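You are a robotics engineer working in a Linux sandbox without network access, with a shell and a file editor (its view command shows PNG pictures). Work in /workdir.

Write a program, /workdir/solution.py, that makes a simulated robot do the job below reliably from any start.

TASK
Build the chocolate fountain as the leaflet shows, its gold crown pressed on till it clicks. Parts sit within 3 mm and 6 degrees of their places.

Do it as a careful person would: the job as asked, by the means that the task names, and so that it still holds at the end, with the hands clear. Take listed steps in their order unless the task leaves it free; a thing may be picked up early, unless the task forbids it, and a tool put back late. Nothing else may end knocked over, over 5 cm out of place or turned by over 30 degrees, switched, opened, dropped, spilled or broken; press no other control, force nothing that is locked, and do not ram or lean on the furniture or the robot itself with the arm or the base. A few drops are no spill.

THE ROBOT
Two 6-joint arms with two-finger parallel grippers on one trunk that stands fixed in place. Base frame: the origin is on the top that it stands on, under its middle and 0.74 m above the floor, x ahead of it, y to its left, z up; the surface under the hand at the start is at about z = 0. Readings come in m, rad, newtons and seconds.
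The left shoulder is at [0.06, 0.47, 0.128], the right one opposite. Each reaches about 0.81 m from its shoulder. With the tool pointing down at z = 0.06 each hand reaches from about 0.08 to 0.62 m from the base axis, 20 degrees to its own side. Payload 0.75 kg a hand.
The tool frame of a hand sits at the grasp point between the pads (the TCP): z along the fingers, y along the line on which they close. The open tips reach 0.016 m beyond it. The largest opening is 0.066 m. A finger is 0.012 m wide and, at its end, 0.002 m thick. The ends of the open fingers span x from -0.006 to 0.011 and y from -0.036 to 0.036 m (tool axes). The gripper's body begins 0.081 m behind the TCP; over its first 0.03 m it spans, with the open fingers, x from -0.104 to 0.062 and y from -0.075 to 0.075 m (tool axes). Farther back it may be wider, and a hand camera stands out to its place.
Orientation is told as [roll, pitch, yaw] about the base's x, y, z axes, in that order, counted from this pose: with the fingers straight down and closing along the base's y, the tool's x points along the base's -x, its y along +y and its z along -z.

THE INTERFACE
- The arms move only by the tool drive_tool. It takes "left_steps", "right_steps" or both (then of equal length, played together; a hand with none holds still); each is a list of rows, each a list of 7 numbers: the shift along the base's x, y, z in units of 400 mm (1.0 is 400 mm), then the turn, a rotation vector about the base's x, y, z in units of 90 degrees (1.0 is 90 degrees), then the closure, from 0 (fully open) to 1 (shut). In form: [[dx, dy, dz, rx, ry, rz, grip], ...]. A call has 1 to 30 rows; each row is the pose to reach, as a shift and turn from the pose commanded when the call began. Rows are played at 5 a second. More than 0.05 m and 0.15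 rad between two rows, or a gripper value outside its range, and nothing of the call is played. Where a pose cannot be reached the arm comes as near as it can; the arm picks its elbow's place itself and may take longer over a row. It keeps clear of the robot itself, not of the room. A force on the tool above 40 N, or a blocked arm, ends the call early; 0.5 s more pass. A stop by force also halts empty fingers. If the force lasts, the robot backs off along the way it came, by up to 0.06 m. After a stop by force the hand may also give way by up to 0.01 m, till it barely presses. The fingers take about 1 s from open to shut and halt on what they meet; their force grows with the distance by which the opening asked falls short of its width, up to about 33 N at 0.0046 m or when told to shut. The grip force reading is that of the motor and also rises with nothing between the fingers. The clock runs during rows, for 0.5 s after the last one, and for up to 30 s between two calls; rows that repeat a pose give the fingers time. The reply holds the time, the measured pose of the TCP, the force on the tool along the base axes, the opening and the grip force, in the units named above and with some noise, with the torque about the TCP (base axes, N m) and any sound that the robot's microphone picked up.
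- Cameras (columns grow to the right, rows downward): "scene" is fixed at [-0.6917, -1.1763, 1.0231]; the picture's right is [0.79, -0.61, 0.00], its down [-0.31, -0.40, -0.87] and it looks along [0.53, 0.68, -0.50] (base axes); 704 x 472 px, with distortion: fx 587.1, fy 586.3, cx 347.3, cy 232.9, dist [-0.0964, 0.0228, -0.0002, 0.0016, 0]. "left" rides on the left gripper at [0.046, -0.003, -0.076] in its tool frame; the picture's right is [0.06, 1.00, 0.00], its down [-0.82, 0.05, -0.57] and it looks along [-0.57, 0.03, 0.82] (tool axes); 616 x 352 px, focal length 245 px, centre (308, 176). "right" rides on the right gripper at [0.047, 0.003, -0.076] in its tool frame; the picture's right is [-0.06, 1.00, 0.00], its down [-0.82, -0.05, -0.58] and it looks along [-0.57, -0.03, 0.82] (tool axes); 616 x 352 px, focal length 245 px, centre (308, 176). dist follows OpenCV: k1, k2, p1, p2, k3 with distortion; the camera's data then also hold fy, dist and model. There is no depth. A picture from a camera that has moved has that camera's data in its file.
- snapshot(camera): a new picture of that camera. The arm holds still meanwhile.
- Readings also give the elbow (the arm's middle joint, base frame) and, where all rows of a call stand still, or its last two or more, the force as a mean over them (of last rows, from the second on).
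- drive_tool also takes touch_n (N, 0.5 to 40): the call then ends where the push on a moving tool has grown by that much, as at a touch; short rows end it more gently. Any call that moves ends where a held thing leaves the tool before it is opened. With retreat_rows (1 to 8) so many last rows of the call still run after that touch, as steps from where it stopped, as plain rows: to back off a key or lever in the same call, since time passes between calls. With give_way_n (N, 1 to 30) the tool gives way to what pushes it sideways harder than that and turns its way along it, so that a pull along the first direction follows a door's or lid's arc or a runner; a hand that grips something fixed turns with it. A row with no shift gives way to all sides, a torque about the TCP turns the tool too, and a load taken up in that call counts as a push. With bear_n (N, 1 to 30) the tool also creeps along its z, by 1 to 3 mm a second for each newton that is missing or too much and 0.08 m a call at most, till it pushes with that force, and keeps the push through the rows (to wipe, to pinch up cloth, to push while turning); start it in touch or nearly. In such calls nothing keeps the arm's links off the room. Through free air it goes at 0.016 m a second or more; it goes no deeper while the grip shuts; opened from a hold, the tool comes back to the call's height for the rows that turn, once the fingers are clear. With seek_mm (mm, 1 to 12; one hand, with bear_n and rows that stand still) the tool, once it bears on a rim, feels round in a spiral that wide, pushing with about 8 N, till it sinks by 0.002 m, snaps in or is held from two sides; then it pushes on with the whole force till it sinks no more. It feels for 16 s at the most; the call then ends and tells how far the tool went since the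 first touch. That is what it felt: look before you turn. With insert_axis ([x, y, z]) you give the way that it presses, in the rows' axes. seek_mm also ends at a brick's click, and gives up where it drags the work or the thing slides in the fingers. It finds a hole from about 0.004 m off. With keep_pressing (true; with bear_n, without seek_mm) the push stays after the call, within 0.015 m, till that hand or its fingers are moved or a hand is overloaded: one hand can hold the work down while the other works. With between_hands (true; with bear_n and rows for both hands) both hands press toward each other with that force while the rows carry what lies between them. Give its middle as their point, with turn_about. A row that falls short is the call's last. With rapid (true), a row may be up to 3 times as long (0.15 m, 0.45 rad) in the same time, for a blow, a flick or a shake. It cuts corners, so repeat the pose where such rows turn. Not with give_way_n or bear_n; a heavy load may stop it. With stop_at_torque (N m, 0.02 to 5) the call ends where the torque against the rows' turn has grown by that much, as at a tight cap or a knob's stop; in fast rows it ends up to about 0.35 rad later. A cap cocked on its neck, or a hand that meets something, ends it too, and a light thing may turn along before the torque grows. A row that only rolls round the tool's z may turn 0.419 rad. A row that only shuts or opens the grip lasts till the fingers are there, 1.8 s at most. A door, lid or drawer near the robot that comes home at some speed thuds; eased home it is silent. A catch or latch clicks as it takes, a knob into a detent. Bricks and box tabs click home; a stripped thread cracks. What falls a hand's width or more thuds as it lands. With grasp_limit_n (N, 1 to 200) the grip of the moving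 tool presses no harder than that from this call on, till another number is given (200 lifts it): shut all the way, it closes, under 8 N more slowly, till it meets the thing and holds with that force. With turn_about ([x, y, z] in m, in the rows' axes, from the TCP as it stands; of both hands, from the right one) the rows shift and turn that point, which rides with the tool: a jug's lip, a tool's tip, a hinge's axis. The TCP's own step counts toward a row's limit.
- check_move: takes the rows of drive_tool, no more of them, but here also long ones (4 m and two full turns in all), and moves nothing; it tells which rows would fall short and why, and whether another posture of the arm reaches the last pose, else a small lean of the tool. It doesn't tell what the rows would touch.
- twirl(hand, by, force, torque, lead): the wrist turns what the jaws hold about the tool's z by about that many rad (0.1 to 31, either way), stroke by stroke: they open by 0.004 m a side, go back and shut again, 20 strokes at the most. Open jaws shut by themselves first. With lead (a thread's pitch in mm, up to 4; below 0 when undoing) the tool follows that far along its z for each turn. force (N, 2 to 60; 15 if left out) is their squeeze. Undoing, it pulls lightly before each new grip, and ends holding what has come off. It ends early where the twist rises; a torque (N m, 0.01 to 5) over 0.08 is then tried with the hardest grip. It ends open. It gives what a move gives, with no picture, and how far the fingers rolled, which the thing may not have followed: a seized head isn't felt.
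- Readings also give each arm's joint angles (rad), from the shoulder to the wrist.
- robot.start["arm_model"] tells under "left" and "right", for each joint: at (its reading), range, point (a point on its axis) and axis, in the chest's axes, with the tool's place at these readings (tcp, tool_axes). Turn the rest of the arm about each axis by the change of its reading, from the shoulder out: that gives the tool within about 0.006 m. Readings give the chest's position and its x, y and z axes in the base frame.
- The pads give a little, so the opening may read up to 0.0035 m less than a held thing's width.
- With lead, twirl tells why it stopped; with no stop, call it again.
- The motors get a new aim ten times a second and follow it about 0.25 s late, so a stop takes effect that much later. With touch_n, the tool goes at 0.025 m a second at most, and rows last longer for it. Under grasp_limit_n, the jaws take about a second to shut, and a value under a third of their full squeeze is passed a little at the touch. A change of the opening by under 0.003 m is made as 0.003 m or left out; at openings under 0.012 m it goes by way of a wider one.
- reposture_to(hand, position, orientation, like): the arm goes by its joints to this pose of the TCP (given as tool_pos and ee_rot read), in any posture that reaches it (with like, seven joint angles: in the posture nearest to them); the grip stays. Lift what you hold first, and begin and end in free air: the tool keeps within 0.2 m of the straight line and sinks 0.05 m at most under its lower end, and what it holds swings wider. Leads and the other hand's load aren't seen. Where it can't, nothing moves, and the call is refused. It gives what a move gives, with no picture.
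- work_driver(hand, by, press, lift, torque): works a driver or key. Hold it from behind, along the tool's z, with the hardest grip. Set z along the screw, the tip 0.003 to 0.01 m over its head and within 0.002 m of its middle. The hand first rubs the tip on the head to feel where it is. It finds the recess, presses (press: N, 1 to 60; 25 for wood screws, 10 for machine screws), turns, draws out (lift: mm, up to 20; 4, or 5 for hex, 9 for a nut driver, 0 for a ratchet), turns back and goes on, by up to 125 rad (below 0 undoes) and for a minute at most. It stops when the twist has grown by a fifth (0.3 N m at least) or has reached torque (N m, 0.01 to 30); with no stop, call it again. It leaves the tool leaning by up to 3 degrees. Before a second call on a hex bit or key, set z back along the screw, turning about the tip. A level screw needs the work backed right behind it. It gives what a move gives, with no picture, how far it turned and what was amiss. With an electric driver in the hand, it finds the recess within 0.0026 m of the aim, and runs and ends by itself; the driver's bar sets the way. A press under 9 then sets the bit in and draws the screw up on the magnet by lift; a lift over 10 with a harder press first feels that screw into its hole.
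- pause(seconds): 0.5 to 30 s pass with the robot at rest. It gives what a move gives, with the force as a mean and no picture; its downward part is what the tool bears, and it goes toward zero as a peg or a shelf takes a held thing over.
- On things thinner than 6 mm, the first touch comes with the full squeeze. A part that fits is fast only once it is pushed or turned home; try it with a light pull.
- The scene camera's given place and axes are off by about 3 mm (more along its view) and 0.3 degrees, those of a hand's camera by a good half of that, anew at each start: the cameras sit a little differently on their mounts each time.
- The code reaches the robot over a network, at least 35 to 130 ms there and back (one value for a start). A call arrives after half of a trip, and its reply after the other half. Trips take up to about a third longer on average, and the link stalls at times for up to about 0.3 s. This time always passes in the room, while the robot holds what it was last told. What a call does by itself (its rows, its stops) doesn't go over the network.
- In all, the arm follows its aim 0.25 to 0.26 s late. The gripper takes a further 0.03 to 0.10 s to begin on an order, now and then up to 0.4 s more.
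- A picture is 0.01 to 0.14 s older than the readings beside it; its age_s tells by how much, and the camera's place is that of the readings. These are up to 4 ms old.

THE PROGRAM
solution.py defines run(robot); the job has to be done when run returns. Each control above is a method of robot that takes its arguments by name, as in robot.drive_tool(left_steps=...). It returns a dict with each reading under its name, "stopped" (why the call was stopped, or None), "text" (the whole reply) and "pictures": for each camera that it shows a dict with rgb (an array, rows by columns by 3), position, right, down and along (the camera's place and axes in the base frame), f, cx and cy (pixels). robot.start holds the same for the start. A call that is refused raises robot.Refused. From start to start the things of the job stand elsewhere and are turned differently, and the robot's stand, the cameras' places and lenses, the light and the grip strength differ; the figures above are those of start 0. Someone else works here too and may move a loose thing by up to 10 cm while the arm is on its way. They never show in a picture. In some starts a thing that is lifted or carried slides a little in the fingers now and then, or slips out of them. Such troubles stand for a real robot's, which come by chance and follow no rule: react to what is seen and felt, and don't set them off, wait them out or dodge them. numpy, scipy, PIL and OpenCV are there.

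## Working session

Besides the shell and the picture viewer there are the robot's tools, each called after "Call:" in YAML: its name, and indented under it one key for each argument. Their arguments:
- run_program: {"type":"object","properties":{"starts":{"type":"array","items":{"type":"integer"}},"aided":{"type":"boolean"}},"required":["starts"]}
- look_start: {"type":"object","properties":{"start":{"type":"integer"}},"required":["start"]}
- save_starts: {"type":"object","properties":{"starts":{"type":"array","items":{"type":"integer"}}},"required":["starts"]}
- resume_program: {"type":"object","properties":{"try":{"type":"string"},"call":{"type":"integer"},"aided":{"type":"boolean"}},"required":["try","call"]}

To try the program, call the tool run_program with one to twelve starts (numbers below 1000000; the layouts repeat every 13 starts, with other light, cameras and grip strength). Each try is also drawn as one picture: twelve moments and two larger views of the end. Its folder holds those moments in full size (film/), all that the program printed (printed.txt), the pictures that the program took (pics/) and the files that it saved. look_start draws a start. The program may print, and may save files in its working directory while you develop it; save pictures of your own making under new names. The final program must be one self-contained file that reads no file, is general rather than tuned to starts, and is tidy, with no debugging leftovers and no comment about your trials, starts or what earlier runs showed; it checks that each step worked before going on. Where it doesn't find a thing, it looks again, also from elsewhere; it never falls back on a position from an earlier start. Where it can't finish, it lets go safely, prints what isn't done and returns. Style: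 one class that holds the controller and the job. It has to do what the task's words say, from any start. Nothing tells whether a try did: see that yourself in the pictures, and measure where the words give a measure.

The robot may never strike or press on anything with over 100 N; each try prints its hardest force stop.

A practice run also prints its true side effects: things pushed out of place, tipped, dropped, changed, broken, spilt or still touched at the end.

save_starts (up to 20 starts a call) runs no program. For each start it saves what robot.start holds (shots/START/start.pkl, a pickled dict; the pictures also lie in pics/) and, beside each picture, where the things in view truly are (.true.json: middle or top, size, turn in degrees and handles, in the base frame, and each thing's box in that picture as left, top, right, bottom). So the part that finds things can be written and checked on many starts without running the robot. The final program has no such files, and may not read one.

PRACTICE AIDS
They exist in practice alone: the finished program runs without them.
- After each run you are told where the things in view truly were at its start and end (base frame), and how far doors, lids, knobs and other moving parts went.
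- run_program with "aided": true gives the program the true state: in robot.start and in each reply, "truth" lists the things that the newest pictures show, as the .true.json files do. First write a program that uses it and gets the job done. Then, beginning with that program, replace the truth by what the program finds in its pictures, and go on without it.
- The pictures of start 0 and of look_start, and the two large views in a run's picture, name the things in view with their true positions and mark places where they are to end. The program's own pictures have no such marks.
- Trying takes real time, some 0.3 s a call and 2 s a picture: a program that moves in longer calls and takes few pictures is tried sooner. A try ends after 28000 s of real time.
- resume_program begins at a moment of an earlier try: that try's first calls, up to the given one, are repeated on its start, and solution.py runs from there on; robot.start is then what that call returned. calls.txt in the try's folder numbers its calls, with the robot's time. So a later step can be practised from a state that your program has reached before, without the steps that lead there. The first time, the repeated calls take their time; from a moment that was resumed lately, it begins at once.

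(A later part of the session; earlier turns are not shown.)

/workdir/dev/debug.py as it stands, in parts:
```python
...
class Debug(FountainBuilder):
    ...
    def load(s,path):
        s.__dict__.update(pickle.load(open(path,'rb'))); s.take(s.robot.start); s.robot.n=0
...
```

```bash
cd /workdir; cat dev/src/e_state.py dev/src/f_move.py
```

```text
# ---------------------------------------------------------------- the controller and the job

ARM_ERRORS = {
    "offset": np.array([2.5, 2.5, 2.5, 4, 4, 4]) * DEG,
    "sag": np.array([0.002, 0.005, 0.012, 0.012]),
    "stand": np.array([8 * MM] * 3 + [0.5 * DEG] * 2),
    "mount": np.array([1.5 * MM] * 3 + [0.2 * DEG] * 3),
    "drift": np.array([0.4 * MM] * 3 + [0.08 * DEG] * 3),
    "load": np.zeros(4),
}
READING_NOISE = np.array([0.12 * MM] * 3 + [0.03 * DEG] * 3)
GOOD_FIT, LEAST_SUPPORT = 0.42, 0.12


def spread(level, height, tilt, yaw=0.0):
    """Standard deviations of a pose, from millimetres and degrees."""
    return np.array([level * MM, level * MM, height * MM, tilt * DEG, tilt * DEG, yaw * DEG])


class FountainBuilder:
    """Estimates where everything is, moves the two arms and does the steps of the leaflet."""

    def __init__(self, robot):
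        self.robot = robot
        self.slots, deviations = {}, []
        blocks = [((hand, kind), sigma) for hand in HANDS for kind, sigma in ARM_ERRORS.items()]
        for key, sigma in blocks + [(name, np.zeros(6)) for name in SHAPES]:
            self.slots[key] = slice(len(deviations), len(deviations) + len(sigma))
            deviations += list(sigma)
        self.x, self.P = np.zeros(len(deviations)), np.diag(np.square(deviations))
        self.things, self.leaflet, self.tower, self.floor = {}, None, ["base"], TALLEST_THING
        self.motors, self.gap, self.mount = {}, {}, {}
        self.grip = dict.fromkeys(HANDS, 0.0)
        self.take(robot.start)
        for hand in HANDS:
            picture = robot.start["pictures"][hand]
            axes = Rotation.from_matrix(np.array([picture[k] for k in ("right", "down", "along")]).T)
            self.mount[hand] = inverse(chain(hand, self.motors[hand])[0]) @ pose(picture["position"], axes.as_matrix())

    # ------------------------------------------------------------ what is known

    def take(self, reply):
        """Takes over the readings of a reply."""
        self.reply, motors = reply, {}
        for hand in HANDS:
            coarse = np.delete(np.array(reply[hand + "_joint angles"], float), 2)
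            R = Rotation.from_euler("xyz", reply[hand + "_ee_rot"]).as_matrix() @ FINGERS_DOWN
            fine = joint_angles(hand, pose(reply[hand + "_tool_pos"], R), np.sign(coarse[4]) or 1)
            motors[hand] = fine if np.abs(fine - coarse).max() < 0.02 else coarse
        self.assume(motors, {hand: reply[hand + "_finger_gap"] for hand in HANDS})
        return reply

    def assume(self, motors, gap):
        """Puts the arms' model into a posture. The error that the model leaves fades with the way gone."""
        for hand, before in self.motors.items():
            way = np.abs(motors[hand] - before) @ [0.5, 0.5, 0.4, 0.1, 0.2, 0.05]
            if way > 0:
                kept, slot = np.exp(-way / 0.3), self.slots[hand, "drift"]
                self.x[slot] *= kept
                self.P[slot] *= kept
                self.P[:, slot] *= kept
                self.P[slot, slot] += np.diag((1 - kept ** 2) * ARM_ERRORS["drift"] ** 2 + READING_NOISE ** 2)
        self.motors, self.gap = motors, gap

    def error(self, hand, kind):
        return self.x[self.slots[hand, kind]]

    def reset(self, key, sigma):
        slot = self.slots[key]
        self.x[slot] = self.P[slot] = self.P[:, slot] = 0
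        self.P[slot, slot] = np.diag(sigma ** 2)

    def loosen(self, key, sigma):
        self.P[self.slots[key], self.slots[key]] += np.diag(sigma ** 2)

    def play(self, hand, q):
        """By how much the links stand off the motors' angles."""
        own, load = gravity_torques(hand, q)
        return self.error(hand, "offset") + np.r_[0, self.error(hand, "sag") * own + self.error(hand, "load") * load, 0]

    def joints(self, hand):
        return self.motors[hand] + self.play(hand, self.motors[hand])

    def stand(self, hand):
        return motion(np.r_[self.error(hand, "stand"), 0], SHOULDER[hand])

    def frame(self, name):
        """The pose of a tool or a thing, and its twist about the origin per unit of each error."""
        J = np.zeros((6, len(self.x)))
        if name is None:
            return np.eye(4), J
        if name in HANDS:
            T, origins, axes = chain(name, self.joints(name))
            T, hinges = self.stand(name) @ T, np.c_[np.cross(origins, axes), axes].T
            own, load = gravity_torques(name, self.motors[name])
            columns = {"offset": hinges, "sag": hinges[:, 1:5] * own, "load": hinges[:, 1:5] * load,
                       "stand": twist_basis(SHOULDER[name])[:, :5], "drift": twist_basis(T[:3, 3])}
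            for kind, block in columns.items():
                J[:, self.slots[name, kind]] = block
            return motion(self.error(name, "drift"), T[:3, 3]) @ T, J
        return self.attached(self.things[name].parent, self.things[name].pose, name)

    def attached(self, parent, local, key):
        T, J = self.frame(parent)
        placed = T @ motion(self.x[self.slots[key]], local[:3, 3]) @ local
        J[:, self.slots[key]] = twist_basis(placed[:3, 3], T[:3, :3])
        return placed, J

    def camera(self, hand):
        return self.attached(hand, self.mount[hand], (hand, "mount"))

    def where(self, name):
        return self.frame(name)[0]

    def put(self, name, parent, T, sigma):
        """From now on a thing rides on parent (None: the table); sigma is in the parent's axes."""
        self.things[name] = Record(parent=parent, pose=inverse(self.where(parent)) @ T)
        self.reset(name, sigma)

    # ------------------------------------------------------------ seeing

    def look(self, hand):
        view = develop(self.robot.snapshot(camera=hand)["pictures"][hand])
        view.hand, view.motors, view.gap = hand, self.motors, self.gap
        return view

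    def hand_shadows(self, hand, to_camera):
        """The hands' convex pieces in the camera's frame, a little enlarged."""
        hulls = []
        for owner in HANDS:
            T, own = to_camera @ self.where(owner), owner == hand
            for corners in hand_hulls(self.gap[owner])[:4 if own else None]:
                hulls.append(half_spaces(carry(T, corners)) - [0, 0, 0, (1.2 if own else 2.5) * MM])
        return hulls

    def edges_in_view(self, view, names):
        """The points and tangents of the things' edges that nothing known hides from the camera."""
        to_camera = inverse(self.camera(view.hand)[0])
        poses = {name: to_camera @ self.where(name) for name in self.things}
        hulls, points, tangents = self.hand_shadows(view.hand, to_camera), [], []
        for name in names:
            T, eye = poses[name], inverse(poses[name])[:3, 3]
            spacing = 2.5 * np.linalg.norm(eye - UP * SHAPES[name].height / 2) / view.f
            local, along = outline(SHAPES[name], eye, spacing)
            placed = carry(T, local)
            seen = in_picture(view, placed)
            for planes in hulls:
                seen[seen] = ~hidden_by_hull(planes, placed[seen])
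            for other in poses.keys() - {name}:
                back = inverse(poses[other])
                seen[seen] = ~hidden_by_turned(SHAPES[other].section, carry(back, placed[seen]), back[:3, 3], -0.3 * MM)
            points.append(placed[seen])
            tangents.append(along[seen] @ T[:3, :3].T)
        return np.vstack(points), np.vstack(tangents)

    def in_camera(self, hand, name, centre):
        """A thing's pose in a camera's frame, and its twist about centre per unit of each error."""
        (camera, J_camera), (T, J) = self.camera(hand), self.frame(name)
        basis = twist_basis(carry(camera, centre[None])[0], camera[:3, :3])
        return inverse(camera) @ T, np.linalg.solve(basis, J - J_camera)

    def measure(self, view, *names, least=GOOD_FIT):
        """Fits things to a picture as one piece that moves as the first, and learns from a good fit.

        Returns the share of their edges that was found, or None if too little of them is in view.
        """
        now = self.motors, self.gap
        self.assume(view.motors, view.gap)
        fit = self.fit(view, names)
        if fit and fit.score >= least:
            self.learn(view.hand, names[0], fit)
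        self.assume(*now)
        return fit and fit.score

    def fit(self, view, names):
        points, tangents = self.edges_in_view(view, names)
        if len(points) < 25:
            return None
        centre = points.mean(0)
        start, J = self.in_camera(view.hand, names[0], centre)
        size, away = np.linalg.norm(points - centre, axis=1).mean(), np.linalg.norm(centre)
        pixel, sight = away / view.f, np.r_[centre / away, 0, 0, 0]
        noise = (np.diag([(0.1 * MM) ** 2 + (0.15 * pixel) ** 2] * 3 + [(0.3 * pixel / size) ** 2] * 3)
                 + np.outer(sight, sight) * (0.25 * pixel * away / size) ** 2)
        doubt = J @ self.P @ J.T + noise
        prior = np.linalg.inv(1.5 * doubt)
        fits = [refine(view, points, tangents, centre, prior, twist, (3, 3, 2, 1.5))
                for twist in likely_twists(view, points[::2], tangents[::2], centre, doubt)]
        best = max(fits, key=lambda fit: fit.score - 0.004 * fit.surprise)
        best.centre, best.noise, best.pose = centre, noise, motion(best.twist, centre) @ start
        best.pull, best.count = prior @ best.twist, len(points)
        return best

    def learn(self, hand, name, fit):
        """The iterated Kalman update by a fitted pose."""
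        before, H = self.x.copy(), fit.information
        for _ in range(3):
            T, J = self.in_camera(hand, name, fit.centre)
            gain = self.P @ J.T @ np.linalg.inv(np.eye(6) + H @ (J @ self.P @ J.T + fit.noise))
            self.x = before + gain @ (H @ (twist_between(T, fit.pose, fit.centre) + J @ (self.x - before)) + fit.pull)
        self.P = self.P - gain @ H @ J @ self.P
        self.P = (self.P + self.P.T) / 2

    # ------------------------------------------------------------ planning

    def held(self, hand):
        return next((name for name, thing in self.things.items() if thing.parent == hand), None)

    def reach(self, hand, T, bend):
        """Joint angles that truly bring the tool to the poses T; NaN where they come too near a limit."""
        q = joint_angles(hand, inverse(self.stand(hand)) @ T, bend)
        motors = q - self.error(hand, "offset")
        fine = ((motors > JOINT_LOW + 0.1) & (motors < JOINT_HIGH - 0.1)).all(-1) & (motors[..., 2] > 0.55)
        return np.where(fine[..., None], q, np.nan)

    def balls(self, hand, q, gap=None):
        """Balls that cover the fingers, the palm, the forearm, the upper arm and what is held."""
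        groups = list(arm_balls(hand, q, self.gap[hand] if gap is None else gap))
        name = self.held(hand)
        if name:
            cover = surface_balls(SHAPES[name])
            centres = carry(chain(hand, q)[0] @ inverse(self.where(hand)) @ self.where(name), cover[:, :3])
            groups.append(np.concatenate([centres, np.broadcast_to(cover[:, 3:], centres[..., :1].shape)], -1))
        stand = self.stand(hand)
        return [np.concatenate([carry(stand, group[..., :3]), group[..., 3:]], -1) for group in groups]

    def clearance(self, hand, q, near=(), gap=None, avoid=None):
        """The least free space round an arm in each posture.

        The fingers and their load may come close to the things named in near, and then to the table.
        avoid are balls to keep away from; by default the other arm as it stands.
        """
        fingers, palm, forearm, upper, *load = self.balls(hand, q, gap)
        front, back = np.concatenate([fingers, *load], -2), np.concatenate([palm, forearm], -2)
        both = np.concatenate([front, back], -2)
        whole = np.concatenate([both, upper[..., 3:, :]], -2)
        x, y, z, radius = np.moveaxis(whole, -1, 0)
        low = back if near else both
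        own = np.linalg.norm(both[..., :-forearm.shape[-2], None, :3] - upper[..., None, :, :3], axis=-1)
        spaces = [low[..., 2] - low[..., 3] - self.floor, TABLE[0][1] - x - radius,
                  np.maximum(np.minimum(TABLE[1][1] - y, y - TABLE[1][0]), z - CLUTTER_HEIGHT) - radius,
                  own.min(-1) - 0.04 - both[..., :-forearm.shape[-2], 3]]
        spaces += [distance_to(shape, T, both[..., :3]) - both[..., 3] for shape, T in FIXTURES]
        for name, thing in self.things.items():
            if thing.parent not in HANDS:
                part = back if name in near else whole
                spaces.append(distance_to(SHAPES[name], self.where(name), part[..., :3]) - part[..., 3])
        if self.leaflet is not None:
            local = carry(inverse(self.leaflet), whole[..., :3])
            spaces.append((local @ LEAFLET_HULL[:, :3].T + LEAFLET_HULL[:, 3]).max(-1) - radius - 0.01)
        if avoid is None:
            avoid = np.vstack(self.balls(OTHER[hand], self.joints(OTHER[hand])))
        least = np.min([space.min(-1) for space in spaces], axis=0)
        return np.minimum(least, ball_gap(whole, avoid)) if len(avoid) else least

    def rate(self, hand, T, wanted=0.03, **conditions):
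        """For each sequence of poses, its best joint angles, its clearance and how well it suits the arm."""
        q = np.stack([self.reach(hand, T, bend) for bend in (1, -1)])
        with np.errstate(invalid="ignore"):
            fine = ((np.abs(q[..., 4]) > 0.22).all(-1) & (np.abs(q[..., 3]) < 2.3).all(-1)
                    & (np.abs(np.diff(q, axis=-2)) < 1.2).all((-1, -2)))
        space, merit = np.full((2,) + fine.shape, -np.inf)
        if fine.any():
            good = q[fine]
            space[fine] = self.clearance(hand, good, **conditions).min(-1)
            merit[fine] = (np.minimum(space[fine], wanted) + 0.02 * np.minimum(np.abs(good[..., 4]).min(-1), 0.55)
                           + 0.02 * np.minimum(good[..., 2].min(-1), 0.9)
                           - 0.002 * np.abs(good[..., [3, 5]]).mean(-2).sum(-1))
        best = merit.argmax(0), np.arange(len(T))
        return q[best], space[best], merit[best]

    def route(self, hand, goal, margin=0.03):
        """Postures that lead to goal, with more free space the farther they lie from both ends."""
        start = self.joints(hand)
        ends = self.clearance(hand, np.array([start, goal])) - 3 * MM

        def raised(q, height):
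            same = self.reach(hand, shifted(self.stand(hand) @ chain(hand, q)[0], height * UP), np.sign(q[4]))
            return same if np.abs(same - q).max() < 1.5 else q - [0, 2 * height, 0, 0, 0, 0]

        def slack(stops):
            q = np.vstack([np.linspace(a, b, 2 + int(np.abs(b - a).max() / 0.04)) for a, b in zip(stops, stops[1:])])
            way = np.r_[0, np.linalg.norm(np.diff(chain(hand, q)[0][:, :3, 3], axis=0), axis=1).cumsum()]
            needed = np.minimum(margin, np.minimum(ends[0] + 0.1 * way, ends[1] + 0.1 * (way[-1] - way)))
            return (self.clearance(hand, q) - needed).min()

        options = [[start, goal]]
        for height in (0.06, 0.13, 0.2, 0.28):
            a, b = raised(start, height), raised(goal, height)
            options += [[start, a, goal], [start, b, goal], [start, a, b, goal]]
        random = np.random.default_rng(0)
        for _ in range(60):
            a, b = (raised(q, random.uniform(0, 0.2)) for q in (start, goal))
            via = (a + b) / 2 + random.normal([0, -0.3, 0, 0, 0, 0], [0.3, 0.3, 0.3, 0.4, 0.4, 0.4])
            options.append([start, a, np.clip(via, JOINT_LOW + 0.3, JOINT_HIGH - 0.3), b, goal])
        slacks = []
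        for stops in options:
            slacks.append(slack(stops))
            if slacks[-1] >= 0:
                break
        if max(slacks) < -0.4 * margin:
            raise RuntimeError(f"the {hand} arm has no free way")
        return options[int(np.argmax(slacks))]

    # ------------------------------------------------------------ moving

    def travel(self, hand, goal):
        """Goes through free air to a posture."""
        stops = self.route(hand, goal)
        for a, b in zip(stops, stops[1:]):
            for q in np.linspace(a, b, 2 + int((np.abs(b - a) * [1, 1, 1, 0.5, 0.7, 0.4]).max() / 0.7))[1:]:
                motors = q - self.play(hand, q)
                motors[1] -= SHOULDER_GIVE * gravity_torques(hand, q)[0][0]
                T = chain(hand, motors)[0]
                self.check(hand, self.robot.reposture_to(
                    hand=hand, position=T[:3, 3].tolist(), like=np.insert(motors, 2, 0).tolist(),
                    orientation=Rotation.from_matrix(T[:3, :3] @ FINGERS_DOWN).as_euler("xyz").tolist()))

    def drive(self, hand, shifts, turns=None, **options):
        """Plays rows of shifts and turns, counted from the pose now commanded."""
        turns = np.zeros_like(shifts) if turns is None else turns
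        rows = np.c_[np.divide(shifts, 0.4), np.divide(turns, np.pi / 2), np.full(len(shifts), self.grip[hand])]
        return self.check(hand, self.robot.drive_tool(**{hand + "_steps": rows.tolist()}, **options))

    def check(self, hand, reply):
        self.take(reply)
        name = self.held(hand)
        if name and self.gap[hand] < PARTS[name].width - 6 * MM:
            raise RuntimeError(f"the {name} has left the fingers")
        if reply["stopped"]:
            raise RuntimeError(f"the {hand} arm was stopped: {reply['stopped']}")
        return reply

    def shift(self, hand, step, turn=np.zeros(3), pace=10 * MM):
        """Moves the tool in a straight line, by pace in each row."""
        count = int(min(29, 1 + max(np.linalg.norm(step) / pace, np.linalg.norm(turn) / 0.05)))
        share = np.minimum(np.arange(1, count + 2) / count, 1)[:, None]
        return self.drive(hand, share * step, share * turn)

    def steer(self, hand, goal, slack=1.5 * DEG, pace=10 * MM):
        """Moves the tool by what it lacks of the pose goal; a turn smaller than slack is left out."""
        now = self.where(hand)
        twist = twist_between(now, goal, now[:3, 3])
        return self.shift(hand, twist[:3], twist[3:] * (np.linalg.norm(twist[3:]) > slack), pace)

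    def open_to(self, hand, gap):
        self.grip[hand] = float(np.clip(1 - gap / OPENING, 0, 1))
        self.drive(hand, np.zeros((1, 3)))

    def posture(self, hand, heading, radius, height, tilt):
        """Joint angles with the tool at radius from the shoulder; heading counts toward the robot's middle."""
        yaw = -SIDE[hand] * heading * DEG
        place = SHOULDER[hand] * [1, 1, 0] + [radius * np.cos(yaw), radius * np.sin(yaw), height]
        return joint_angles(hand, pose(place, attitude(yaw, tilt * DEG)), 1)

    def rest(self, hand):
        self.travel(hand, self.posture(hand, *REST))

    def viewpoints(self, hand, target, yaws, dips, distances, row=0.15):
        """Tool poses whose camera looks at target, dipping by dips, with the target row radians above its middle."""
        mount = self.mount[hand]
        sight = mount[:3, :3] @ [0, -np.sin(row), np.cos(row)]
        yaw, dip, distance = (grid.ravel() for grid in np.meshgrid(yaws, dips, distances, indexing="ij"))
        R = attitude(yaw, np.pi / 2 - dip - np.arctan2(-sight[0], sight[2]))
        place = target - np.einsum("nij,nj->ni", R, mount[:3, 3] + distance[:, None] * sight)
        return Record(poses=pose(place, R)[:, None], yaw=yaw, dip=dip, distance=distance)
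```

```bash
cd /workdir; cat dev/src/g_find.py dev/debug.py tmp/r1.py; cat dev/off.py dev/sheet.py
```

```text
    # ------------------------------------------------------------ finding the things

    def survey(self, hands=HANDS, turn=0):
        """Pictures of the table from above."""
        views = []
        for hand in hands:
            self.rest(OTHER[hand])
            for heading, *others in SURVEY:
                self.travel(hand, self.posture(hand, heading + turn, *others))
                views.append(self.look(hand))
        return views

    def locate(self, views):
        """Notes in each view where its camera was and which pixels the hands leave free."""
        now = self.motors, self.gap
        for view in views:
            self.motors, self.gap = view.motors, view.gap
            view.camera = self.camera(view.hand)[0]
            pixels = grid((2, view.size[0]), (2, view.size[1]), 4)
            rays = 0.3 * ((pixels - np.r_[view.centre, 0]) / view.f + UP)
            hidden = np.any([hidden_by_hull(planes, rays)
                             for planes in self.hand_shadows(view.hand, inverse(view.camera))], axis=0)
            view.free = cv2.resize((~hidden).astype(np.uint8).reshape(len(np.unique(pixels[:, 1])), -1),
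                                   tuple(view.size), interpolation=cv2.INTER_NEAREST) > 0
            view.soft = cv2.GaussianBlur(view.directions, (0, 0), 1.3)
        self.motors, self.gap = now
        return views

    def find_base(self, views):
        """Takes the biggest red patch on the table for the base."""
        patches = [(0, None)]
        for view in self.locate(views):
            red = cv2.morphologyEx(tint_map(view, "red").astype(np.uint8), cv2.MORPH_OPEN, np.ones((2, 2)))
            for contour in cv2.findContours(red, cv2.RETR_EXTERNAL, cv2.CHAIN_APPROX_SIMPLE)[0]:
                corners = (cv2.convexHull(contour)[:, 0] - view.centre) / view.f
                rays = np.c_[corners, np.ones(len(corners))] @ view.camera[:3, :3].T
                if len(rays) > 4 and unit(rays)[:, 2].max() < -0.35:
                    spots = view.camera[:3, 3] + rays * (0.04 - view.camera[2, 3]) / rays[:, 2:]
                    middle, sides, _ = cv2.minAreaRect(spots[:, :2].astype(np.float32))
                    if TABLE[0][0] < middle[0] < TABLE[0][1] and TABLE[1][0] < middle[1] < TABLE[1][1]:
                        patches.append((min(sides), middle))
        width, middle = max(patches, key=lambda patch: patch[0])
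        if width > 0.09:
            self.put("base", None, pose([*middle, 0]), spread(25, 0, 0))
        return width > 0.09

    def calibrate(self, hand, angles):
        """Learns an arm's errors by looking at the base from several sides; angles are yaw and dip."""
        good = 0
        for side, dip in angles:
            target = self.where("base")[:3, 3] + 0.05 * UP
            toward = target - SHOULDER[hand]
            yaw = np.arctan2(toward[1], toward[0]) + side * DEG
            options = self.viewpoints(hand, target, yaw + np.arange(-20, 21, 10) * DEG,
                                      (dip + np.arange(-10, 21, 5)) * DEG, np.arange(0.2, 0.45, 0.025), 0.3)
            q, space, merit = self.rate(hand, options.poses, 0.04)
            merit -= 0.05 * options.distance + 0.02 * (np.abs(options.yaw - yaw) + np.abs(options.dip - dip * DEG))
            best = np.where(space > 0.035, merit, -np.inf).argmax()
            if space[best] > 0.035:
                self.travel(hand, q[best, 0])
                good += (self.measure(self.look(hand), "base", least=0.6) or 0) >= 0.6
        return good

    def find(self, views, names, xs=TABLE[0], ys=TABLE[1]):
        """Puts those of the things on the table that the views show; returns the names of the others."""
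        self.locate(views)
        places, candidates = grid(xs, ys, 4 * MM), []
        for name in names:
            self.things.pop(name, None)
        standing = [(self.where(name)[:3, 3], SHAPES[name].radius)
                    for name, thing in self.things.items() if thing.parent is None]
        standing += [(T[:3, 3], 0.8 * shape.radius) for shape, T in FIXTURES]
        for name in names:
            apart = [np.linalg.norm(places - spot, axis=1) > 0.9 * (radius + SHAPES[name].radius)
                     for spot, radius in standing]
            candidates += [(score, name, place)
                           for score, place in likely_places(views, SHAPES[name], places[np.all(apart, axis=0)])]
        for score, name, place in sorted(candidates, key=lambda candidate: -candidate[0]):
            free = all(np.linalg.norm(place - spot) > 0.85 * (radius + SHAPES[name].radius) for spot, radius in standing)
            if score > LEAST_SUPPORT and free and name not in self.things:
                self.put(name, None, pose(place), spread(2.5, 0.1, 0.1))
                standing.append((place, SHAPES[name].radius))
        return [name for name in names if name not in self.things]

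    def find_leaflet(self, views):
        places, best = grid((0.3, TABLE[0][1]), (-0.5, 0.5), 5 * MM), (LEAST_SUPPORT / 2, None)
        for yaw in np.arange(-10, 11, 2) * DEG:
            support, share = np.sum([leaflet_support(view, places, yaw) for view in views], axis=0)
            score = support / (share + 1)
            if score.max() > best[0]:
                best = score.max(), pose(places[score.argmax()], about(2, yaw))
        self.leaflet = best[1]

    def explore(self):
        """Finds the base, learns the arms' errors from it and finds all the parts."""
        views = self.survey()
        if not self.find_base(views):
            views += self.survey(turn=12)
            if not self.find_base(views):
                raise RuntimeError("the base is not to be seen")
        for hand in HANDS[::-1]:
            self.rest(OTHER[hand])
            if self.calibrate(hand, ((0, 50), (35, 45), (-35, 45), (0, 35))) < 2:
                raise RuntimeError(f"the {hand} camera cannot make out the base")
            self.rest(hand)
        missing = self.find(views, [name for name in SHAPES if name not in ("base", "auger")])
        self.find_leaflet(views)
        for view in views:
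            for name in self.things:
                if np.linalg.norm(self.where(name)[:3, 3] - view.camera[:3, 3]) < 0.48:
                    self.measure(view, name, least=0.55)
        self.floor = 0
        return missing

import pickle, time, os, traceback
np.set_printoptions(precision=1, suppress=True, linewidth=200)
NAMES={'base':'fountain base','basin':'fountain basin','auger':'auger','holder':'auger holder','column':'fountain column','large tier':'large fountain tier','medium tier':'medium fountain tier','small tier':'small fountain tier','crown':'fountain crown','guide':'auger guide','leaflet':'fountain leaflet'}
class Spy:
    def __init__(s,robot,n=0):
        s._r=robot; s.n=n; s.start=robot.start; s.Refused=robot.Refused; s.T={}; s.pic=None; s.note(robot.start)
    def note(s,r):
        for t in r.get('truth') or []: s.T[t['name']]=t
    def __getattr__(s,k):
        f=getattr(s._r,k)
        def g(**kw):
            s.n+=1; r=f(**kw); s.note(r)
            if k=='snapshot': s.pic=r['pictures'][kw['camera']]
            else:
                extra=[l for l in r['text'].split('\n') if l and not l.startswith(('left_','right_','chest','time_s')) and 'joints allow' not in l]
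                if extra or r.get('stopped'): print('   !',s.n,k,r.get('stopped'),extra)
            return r
        return g
class Debug(FountainBuilder):
    verbose=True; views=None
    def look(s,hand):
        v=super().look(hand); v.n=s.robot.n; v.pic=s.robot.pic
        if s.views is None: s.views=[]
        s.views.append(dict(n=v.n,hand=hand,motors=v.motors,gap=v.gap,pic={k:x for k,x in v.pic.items() if k!='rgb'},state=s.state(),truth=dict(s.robot.T)))
        os.makedirs('v',exist_ok=True); np.save(f'v/{v.n}.npy',v.pic['rgb'])
        return v
    def fit(s,view,names):
        f=super().fit(view,names)
        if s.verbose: print(f'    fit {view.n} {view.hand} {names[0]}+{len(names)-1}', 'none' if f is None else f'n{f.count} sc {f.score:.2f} sur {f.surprise:.1f} {f.twist[:3]*1e3} {f.twist[3:]/DEG}')
        return f
    def state(s): return pickle.dumps({k:v for k,v in s.__dict__.items() if k not in('robot','views','reply')})
    def mark(s,tag):
        print(f'MARK {tag} call {s.robot.n} t={s.reply["time_s"]}'); open(f'state_{s.robot.n}.pkl','wb').write(s.state())
    def load(s,path):
        s.__dict__.update(pickle.load(open(path,'rb'))); s.take(s.robot.start); s.robot.n=0
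    def dump(s): pickle.dump(s.views,open('views.pkl','wb'))
    def compare(s):
        for n in s.things:
            t=s.robot.T.get(NAMES[n]); T=s.where(n)
            if t: c=T[:3,3]+T[:3,2]*t['size'][2]/2; print('  ',n,T[:3,3]*1e3,'err',(c-t['centre'])*1e3,'tilt %.1f/%s'%(tilt_of(T)/DEG,t['tilt']),'yaw %.0f/%s'%(np.arctan2(T[1,0],T[0,0])/DEG,t['yaw']))
        t=s.robot.T.get('fountain leaflet')
        if s.leaflet is not None and t: print('   leaflet',s.leaflet[:2,3]*1e3,np.arctan2(s.leaflet[1,0],s.leaflet[0,0])/DEG,t['centre'],t['yaw'])
def run(robot):
    b=Debug(Spy(robot)); t=time.process_time()
    try:
        print('missing',b.explore()); b.compare(); b.mark('explored')
    except Exception: traceback.print_exc()
    print('cpu',time.process_time()-t); b.dump()
import sys,pickle,time; sys.path.insert(0,'/workdir/dev')
from main import *
from sheet import sheet
np.set_printoptions(precision=2,suppress=True,linewidth=200)
NAMES={'base':'fountain base','basin':'fountain basin','auger':'auger','holder':'auger holder','column':'fountain column','large tier':'large fountain tier','medium tier':'medium fountain tier','small tier':'small fountain tier','crown':'fountain crown','guide':'auger guide','leaflet':'fountain leaflet'}
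def overlay(b,view,names,sc=2,half=None):
    now=b.motors,b.gap; b.motors,b.gap=view.motors,view.gap
    P,_=b.edges_in_view(view,names); b.motors,b.gap=now
    im=cv2.resize(view.image.clip(0,255).astype(np.uint8),None,fx=sc,fy=sc,interpolation=cv2.INTER_CUBIC); U=(project(view,P)+0.5)*sc-0.5
    for a in U[::2]: cv2.circle(im,tuple(int(x) for x in np.round(a*8)),5,(0,255,0),-1,cv2.LINE_AA,3)
    if half and len(U):
        m=((U.min(0)+U.max(0))/2).astype(int); k=half*sc; im=cv2.copyMakeBorder(im,k,k,k,k,0)[m[1]:m[1]+2*k,m[0]:m[0]+2*k]
    return np.ascontiguousarray(im[::-1,::-1])
def oldlog(run):
    L=pickle.load(open(f'/workdir/runs/{run}/log.pkl','rb')); T={}
    for l in L[::-1]:
        for t in l.get('truth') or []: T[t['name']]=t
    s=int(run.split('start')[1])%13; st=pickle.load(open(f'/workdir/shots/{s}/start.pkl','rb'))
    b=FountainBuilder(Record(start=st))
    def view(l):
        b.take(l['last']); v=develop(l['pic']); v.hand,v.motors,v.gap=l['cam'],b.motors,b.gap; return v
    return L,T,b,view
import glob
def loadrun(run):
    d=glob.glob(f'/workdir/runs/{run}*')[0]; V=pickle.load(open(d+'/views.pkl','rb')); out=[]
    for r in V:
        v=develop({**r['pic'],'rgb':np.load(f"{d}/v/{r['n']}.npy")}); v.hand,v.motors,v.gap,v.n,v.state,v.truth=r['hand'],r['motors'],r['gap'],r['n'],r['state'],r['truth']; out.append(v)
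    return out
def builder(state):
    b=FountainBuilder.__new__(FountainBuilder); b.__dict__.update(pickle.loads(state)); return b
import sys,pickle,numpy as np,cv2
def sheet(ims,out,cols=2,scale=1.0):
    ims=[cv2.resize(i,None,fx=scale,fy=scale,interpolation=cv2.INTER_CUBIC if scale>1 else cv2.INTER_AREA) if scale!=1 else i for i in ims]
    h=max(i.shape[0] for i in ims); w=max(i.shape[1] for i in ims)
    rows=(len(ims)+cols-1)//cols
    g=np.zeros((rows*h,cols*w,3),np.uint8)
    for k,i in enumerate(ims): g[k//cols*h:k//cols*h+i.shape[0],k%cols*w:k%cols*w+i.shape[1]]=i
    cv2.imwrite(out,g[...,::-1])
if __name__=='__main__':
    L=pickle.load(open(sys.argv[1]+'/log.pkl','rb'))
    idx=eval(sys.argv[2]) if len(sys.argv)>2 else range(len(L))
    cols=int(sys.argv[3]) if len(sys.argv)>3 else 2
    sc=float(sys.argv[4]) if len(sys.argv)>4 else 1
    ims=[]
    for i in idx:
        im=L[i]['pic']['rgb'].copy()
        if L[i]['cam']!='scene': im=im[::-1,::-1].copy()
        cv2.putText(im,f"{i} {L[i]['tag']}",(3,12),0,0.4,(0,255,0),1)
        ims.append(im)
    sheet(ims,'/workdir/tmp/s.png',cols,sc)
```

View /workdir/start0/pics/000_scene.png

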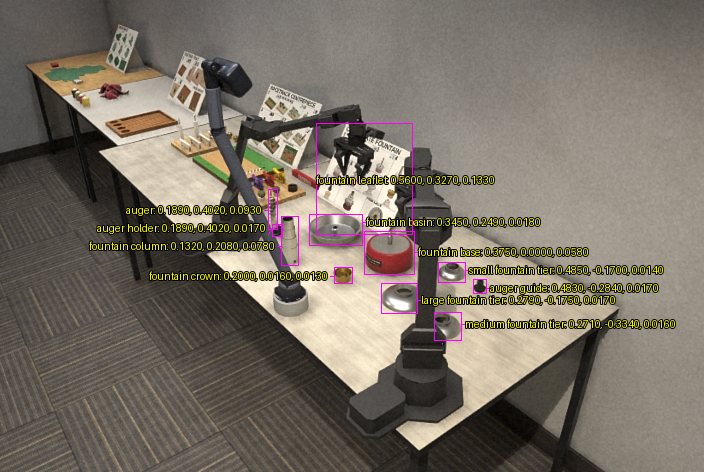

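```bash
cd /workdir; ls runs runs/012*; python3 - <<'E'
import json,glob
for s in range(13):
    T={}
    for f in glob.glob(f'shots/{s}/pics/*.true.json')+glob.glob(f'shots/{s}/*.true.json'):
        d=json.load(open(f))
        d=d if isinstance(d,list) else d.get('things',d)
        for t in d: T[t['name']]=t
    print(s,' | '.join(f"{k.replace('fountain ','').replace(' tier','')[:6]} {t['centre'][0]*1e3:.0f},{t['centre'][1]*1e3:.0f}" for k,t in sorted(T.items()) if any(w in k for w in('fountain','auger'))))
print(T['fountain base'])
print(T.keys())
E
```

```text
runs:
002_start1
003_start0
004_start0
005_start0
006_start7
006_start8
007_start10
008_start7
009_start7
010_start7
011_start7
012_start0
012_start2
012_start3

runs/012_start0:
calls.txt
film
film.png
pics
printed.txt
solution.py
state_62.pkl
v
views.pkl

runs/012_start2:
calls.txt
film
film.png
pics
printed.txt
solution.py
state_68.pkl
v
views.pkl

runs/012_start3:
calls.txt
film
film.png
pics
printed.txt
solution.py
state_67.pkl
v
views.pkl
0 auger 189,402 | auger  483,-284 | auger  189,402 | base 375,0 | basin 345,249 | column 132,208 | crown 200,16 | leafle 560,327 | large 279,-175 | medium 271,-334 | small 485,-170
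1 auger 219,389 | auger  474,-485 | auger  219,389 | base 375,0 | basin 217,223 | column 409,449 | crown 485,-307 | leafle 624,157 | large 234,-208 | medium 312,-419 | small 451,-156
2 auger 175,282 | auger  622,-156 | auger  175,282 | base 375,-100 | basin 170,83 | column 358,350 | crown 154,-142 | leafle 560,221 | large 246,-380 | medium 489,-549 | small 448,-329
3 auger 123,263 | auger  518,-280 | auger  123,263 | base 275,0 | basin 292,222 | column 375,506 | crown 482,-403 | leafle 533,239 | large 229,-192 | medium 221,-379 | small 387,-177
4 auger 294,444 | auger  274,-481 | auger  294,444 | base 325,50 | basin 224,260 | column 377,276 | crown 306,-161 | leafle 561,252 | large 151,-63 | medium 140,-235 | small 513,-79
5 auger 325,356 | auger  573,-125 | auger  325,356 | base 375,-50 | basin 387,178 | column 194,110 | crown 443,-206 | leafle 631,173 | large 272,-233 | medium 222,-468 | small 480,-401
6 auger 205,294 | auger  236,-332 | auger  205,294 | base 375,-100 | basin 169,98 | column 383,339 | crown 500,-390 | leafle 594,55 | large 95,-179 | medium 410,-536 | small 449,-268
7 auger 236,399 | auger  572,-362 | auger  236,399 | base 375,0 | basin 312,203 | column 388,398 | crown 438,-204 | leafle 606,107 | large 288,-178 | medium 106,-274 | small 553,-232
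8 auger 341,490 | auger  347,-120 | auger  341,490 | base 325,50 | basin 242,292 | column 412,324 | crown 533,-280 | leafle 577,230 | medium 293,-391 | small 507,-103
9 auger 307,472 | auger  489,-289 | auger  307,472 | base 375,50 | basin 364,268 | column 458,474 | crown 528,-13 | leafle 616,269 | large 336,-170 | medium 285,-377 | small 548,-162
10 auger 258,406 | auger  322,-501 | auger  258,406 | base 375,0 | basin 359,203 | column 388,390 | crown 544,-377 | leafle 627,219 | large 179,-115 | medium 218,-321 | small 399,-215
11 auger 211,394 | auger  134,-223 | auger  211,394 | base 375,0 | basin 355,214 | column 421,372 | crown 529,-105 | leafle 617,227 | large 371,-245 | medium 399,-457 | small 573,-225
12 auger 301,483 | auger  168,-381 | auger  301,483 | base 325,50 | basin 206,284 | column 398,372 | crown 318,-291 | leafle 555,272 | large 255,-143 | medium 549,-395 | small 430,-149
{'name': 'fountain base', 'centre': [0.325, 0.05, 0.058], 'size': [0.16, 0.16, 0.115], 'yaw': -90.0, 'tilt': 0, 'foot_top_z': [0.0, 0.115], 'box': [165, 0, 319, 136]}
dict_keys(['fountain basin', 'auger', 'fountain column', 'large fountain tier', 'medium fountain tier', 'small fountain tier', 'auger guide', 'fountain crown', 'fountain base', 'fountain leaflet', 'auger holder'])
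```

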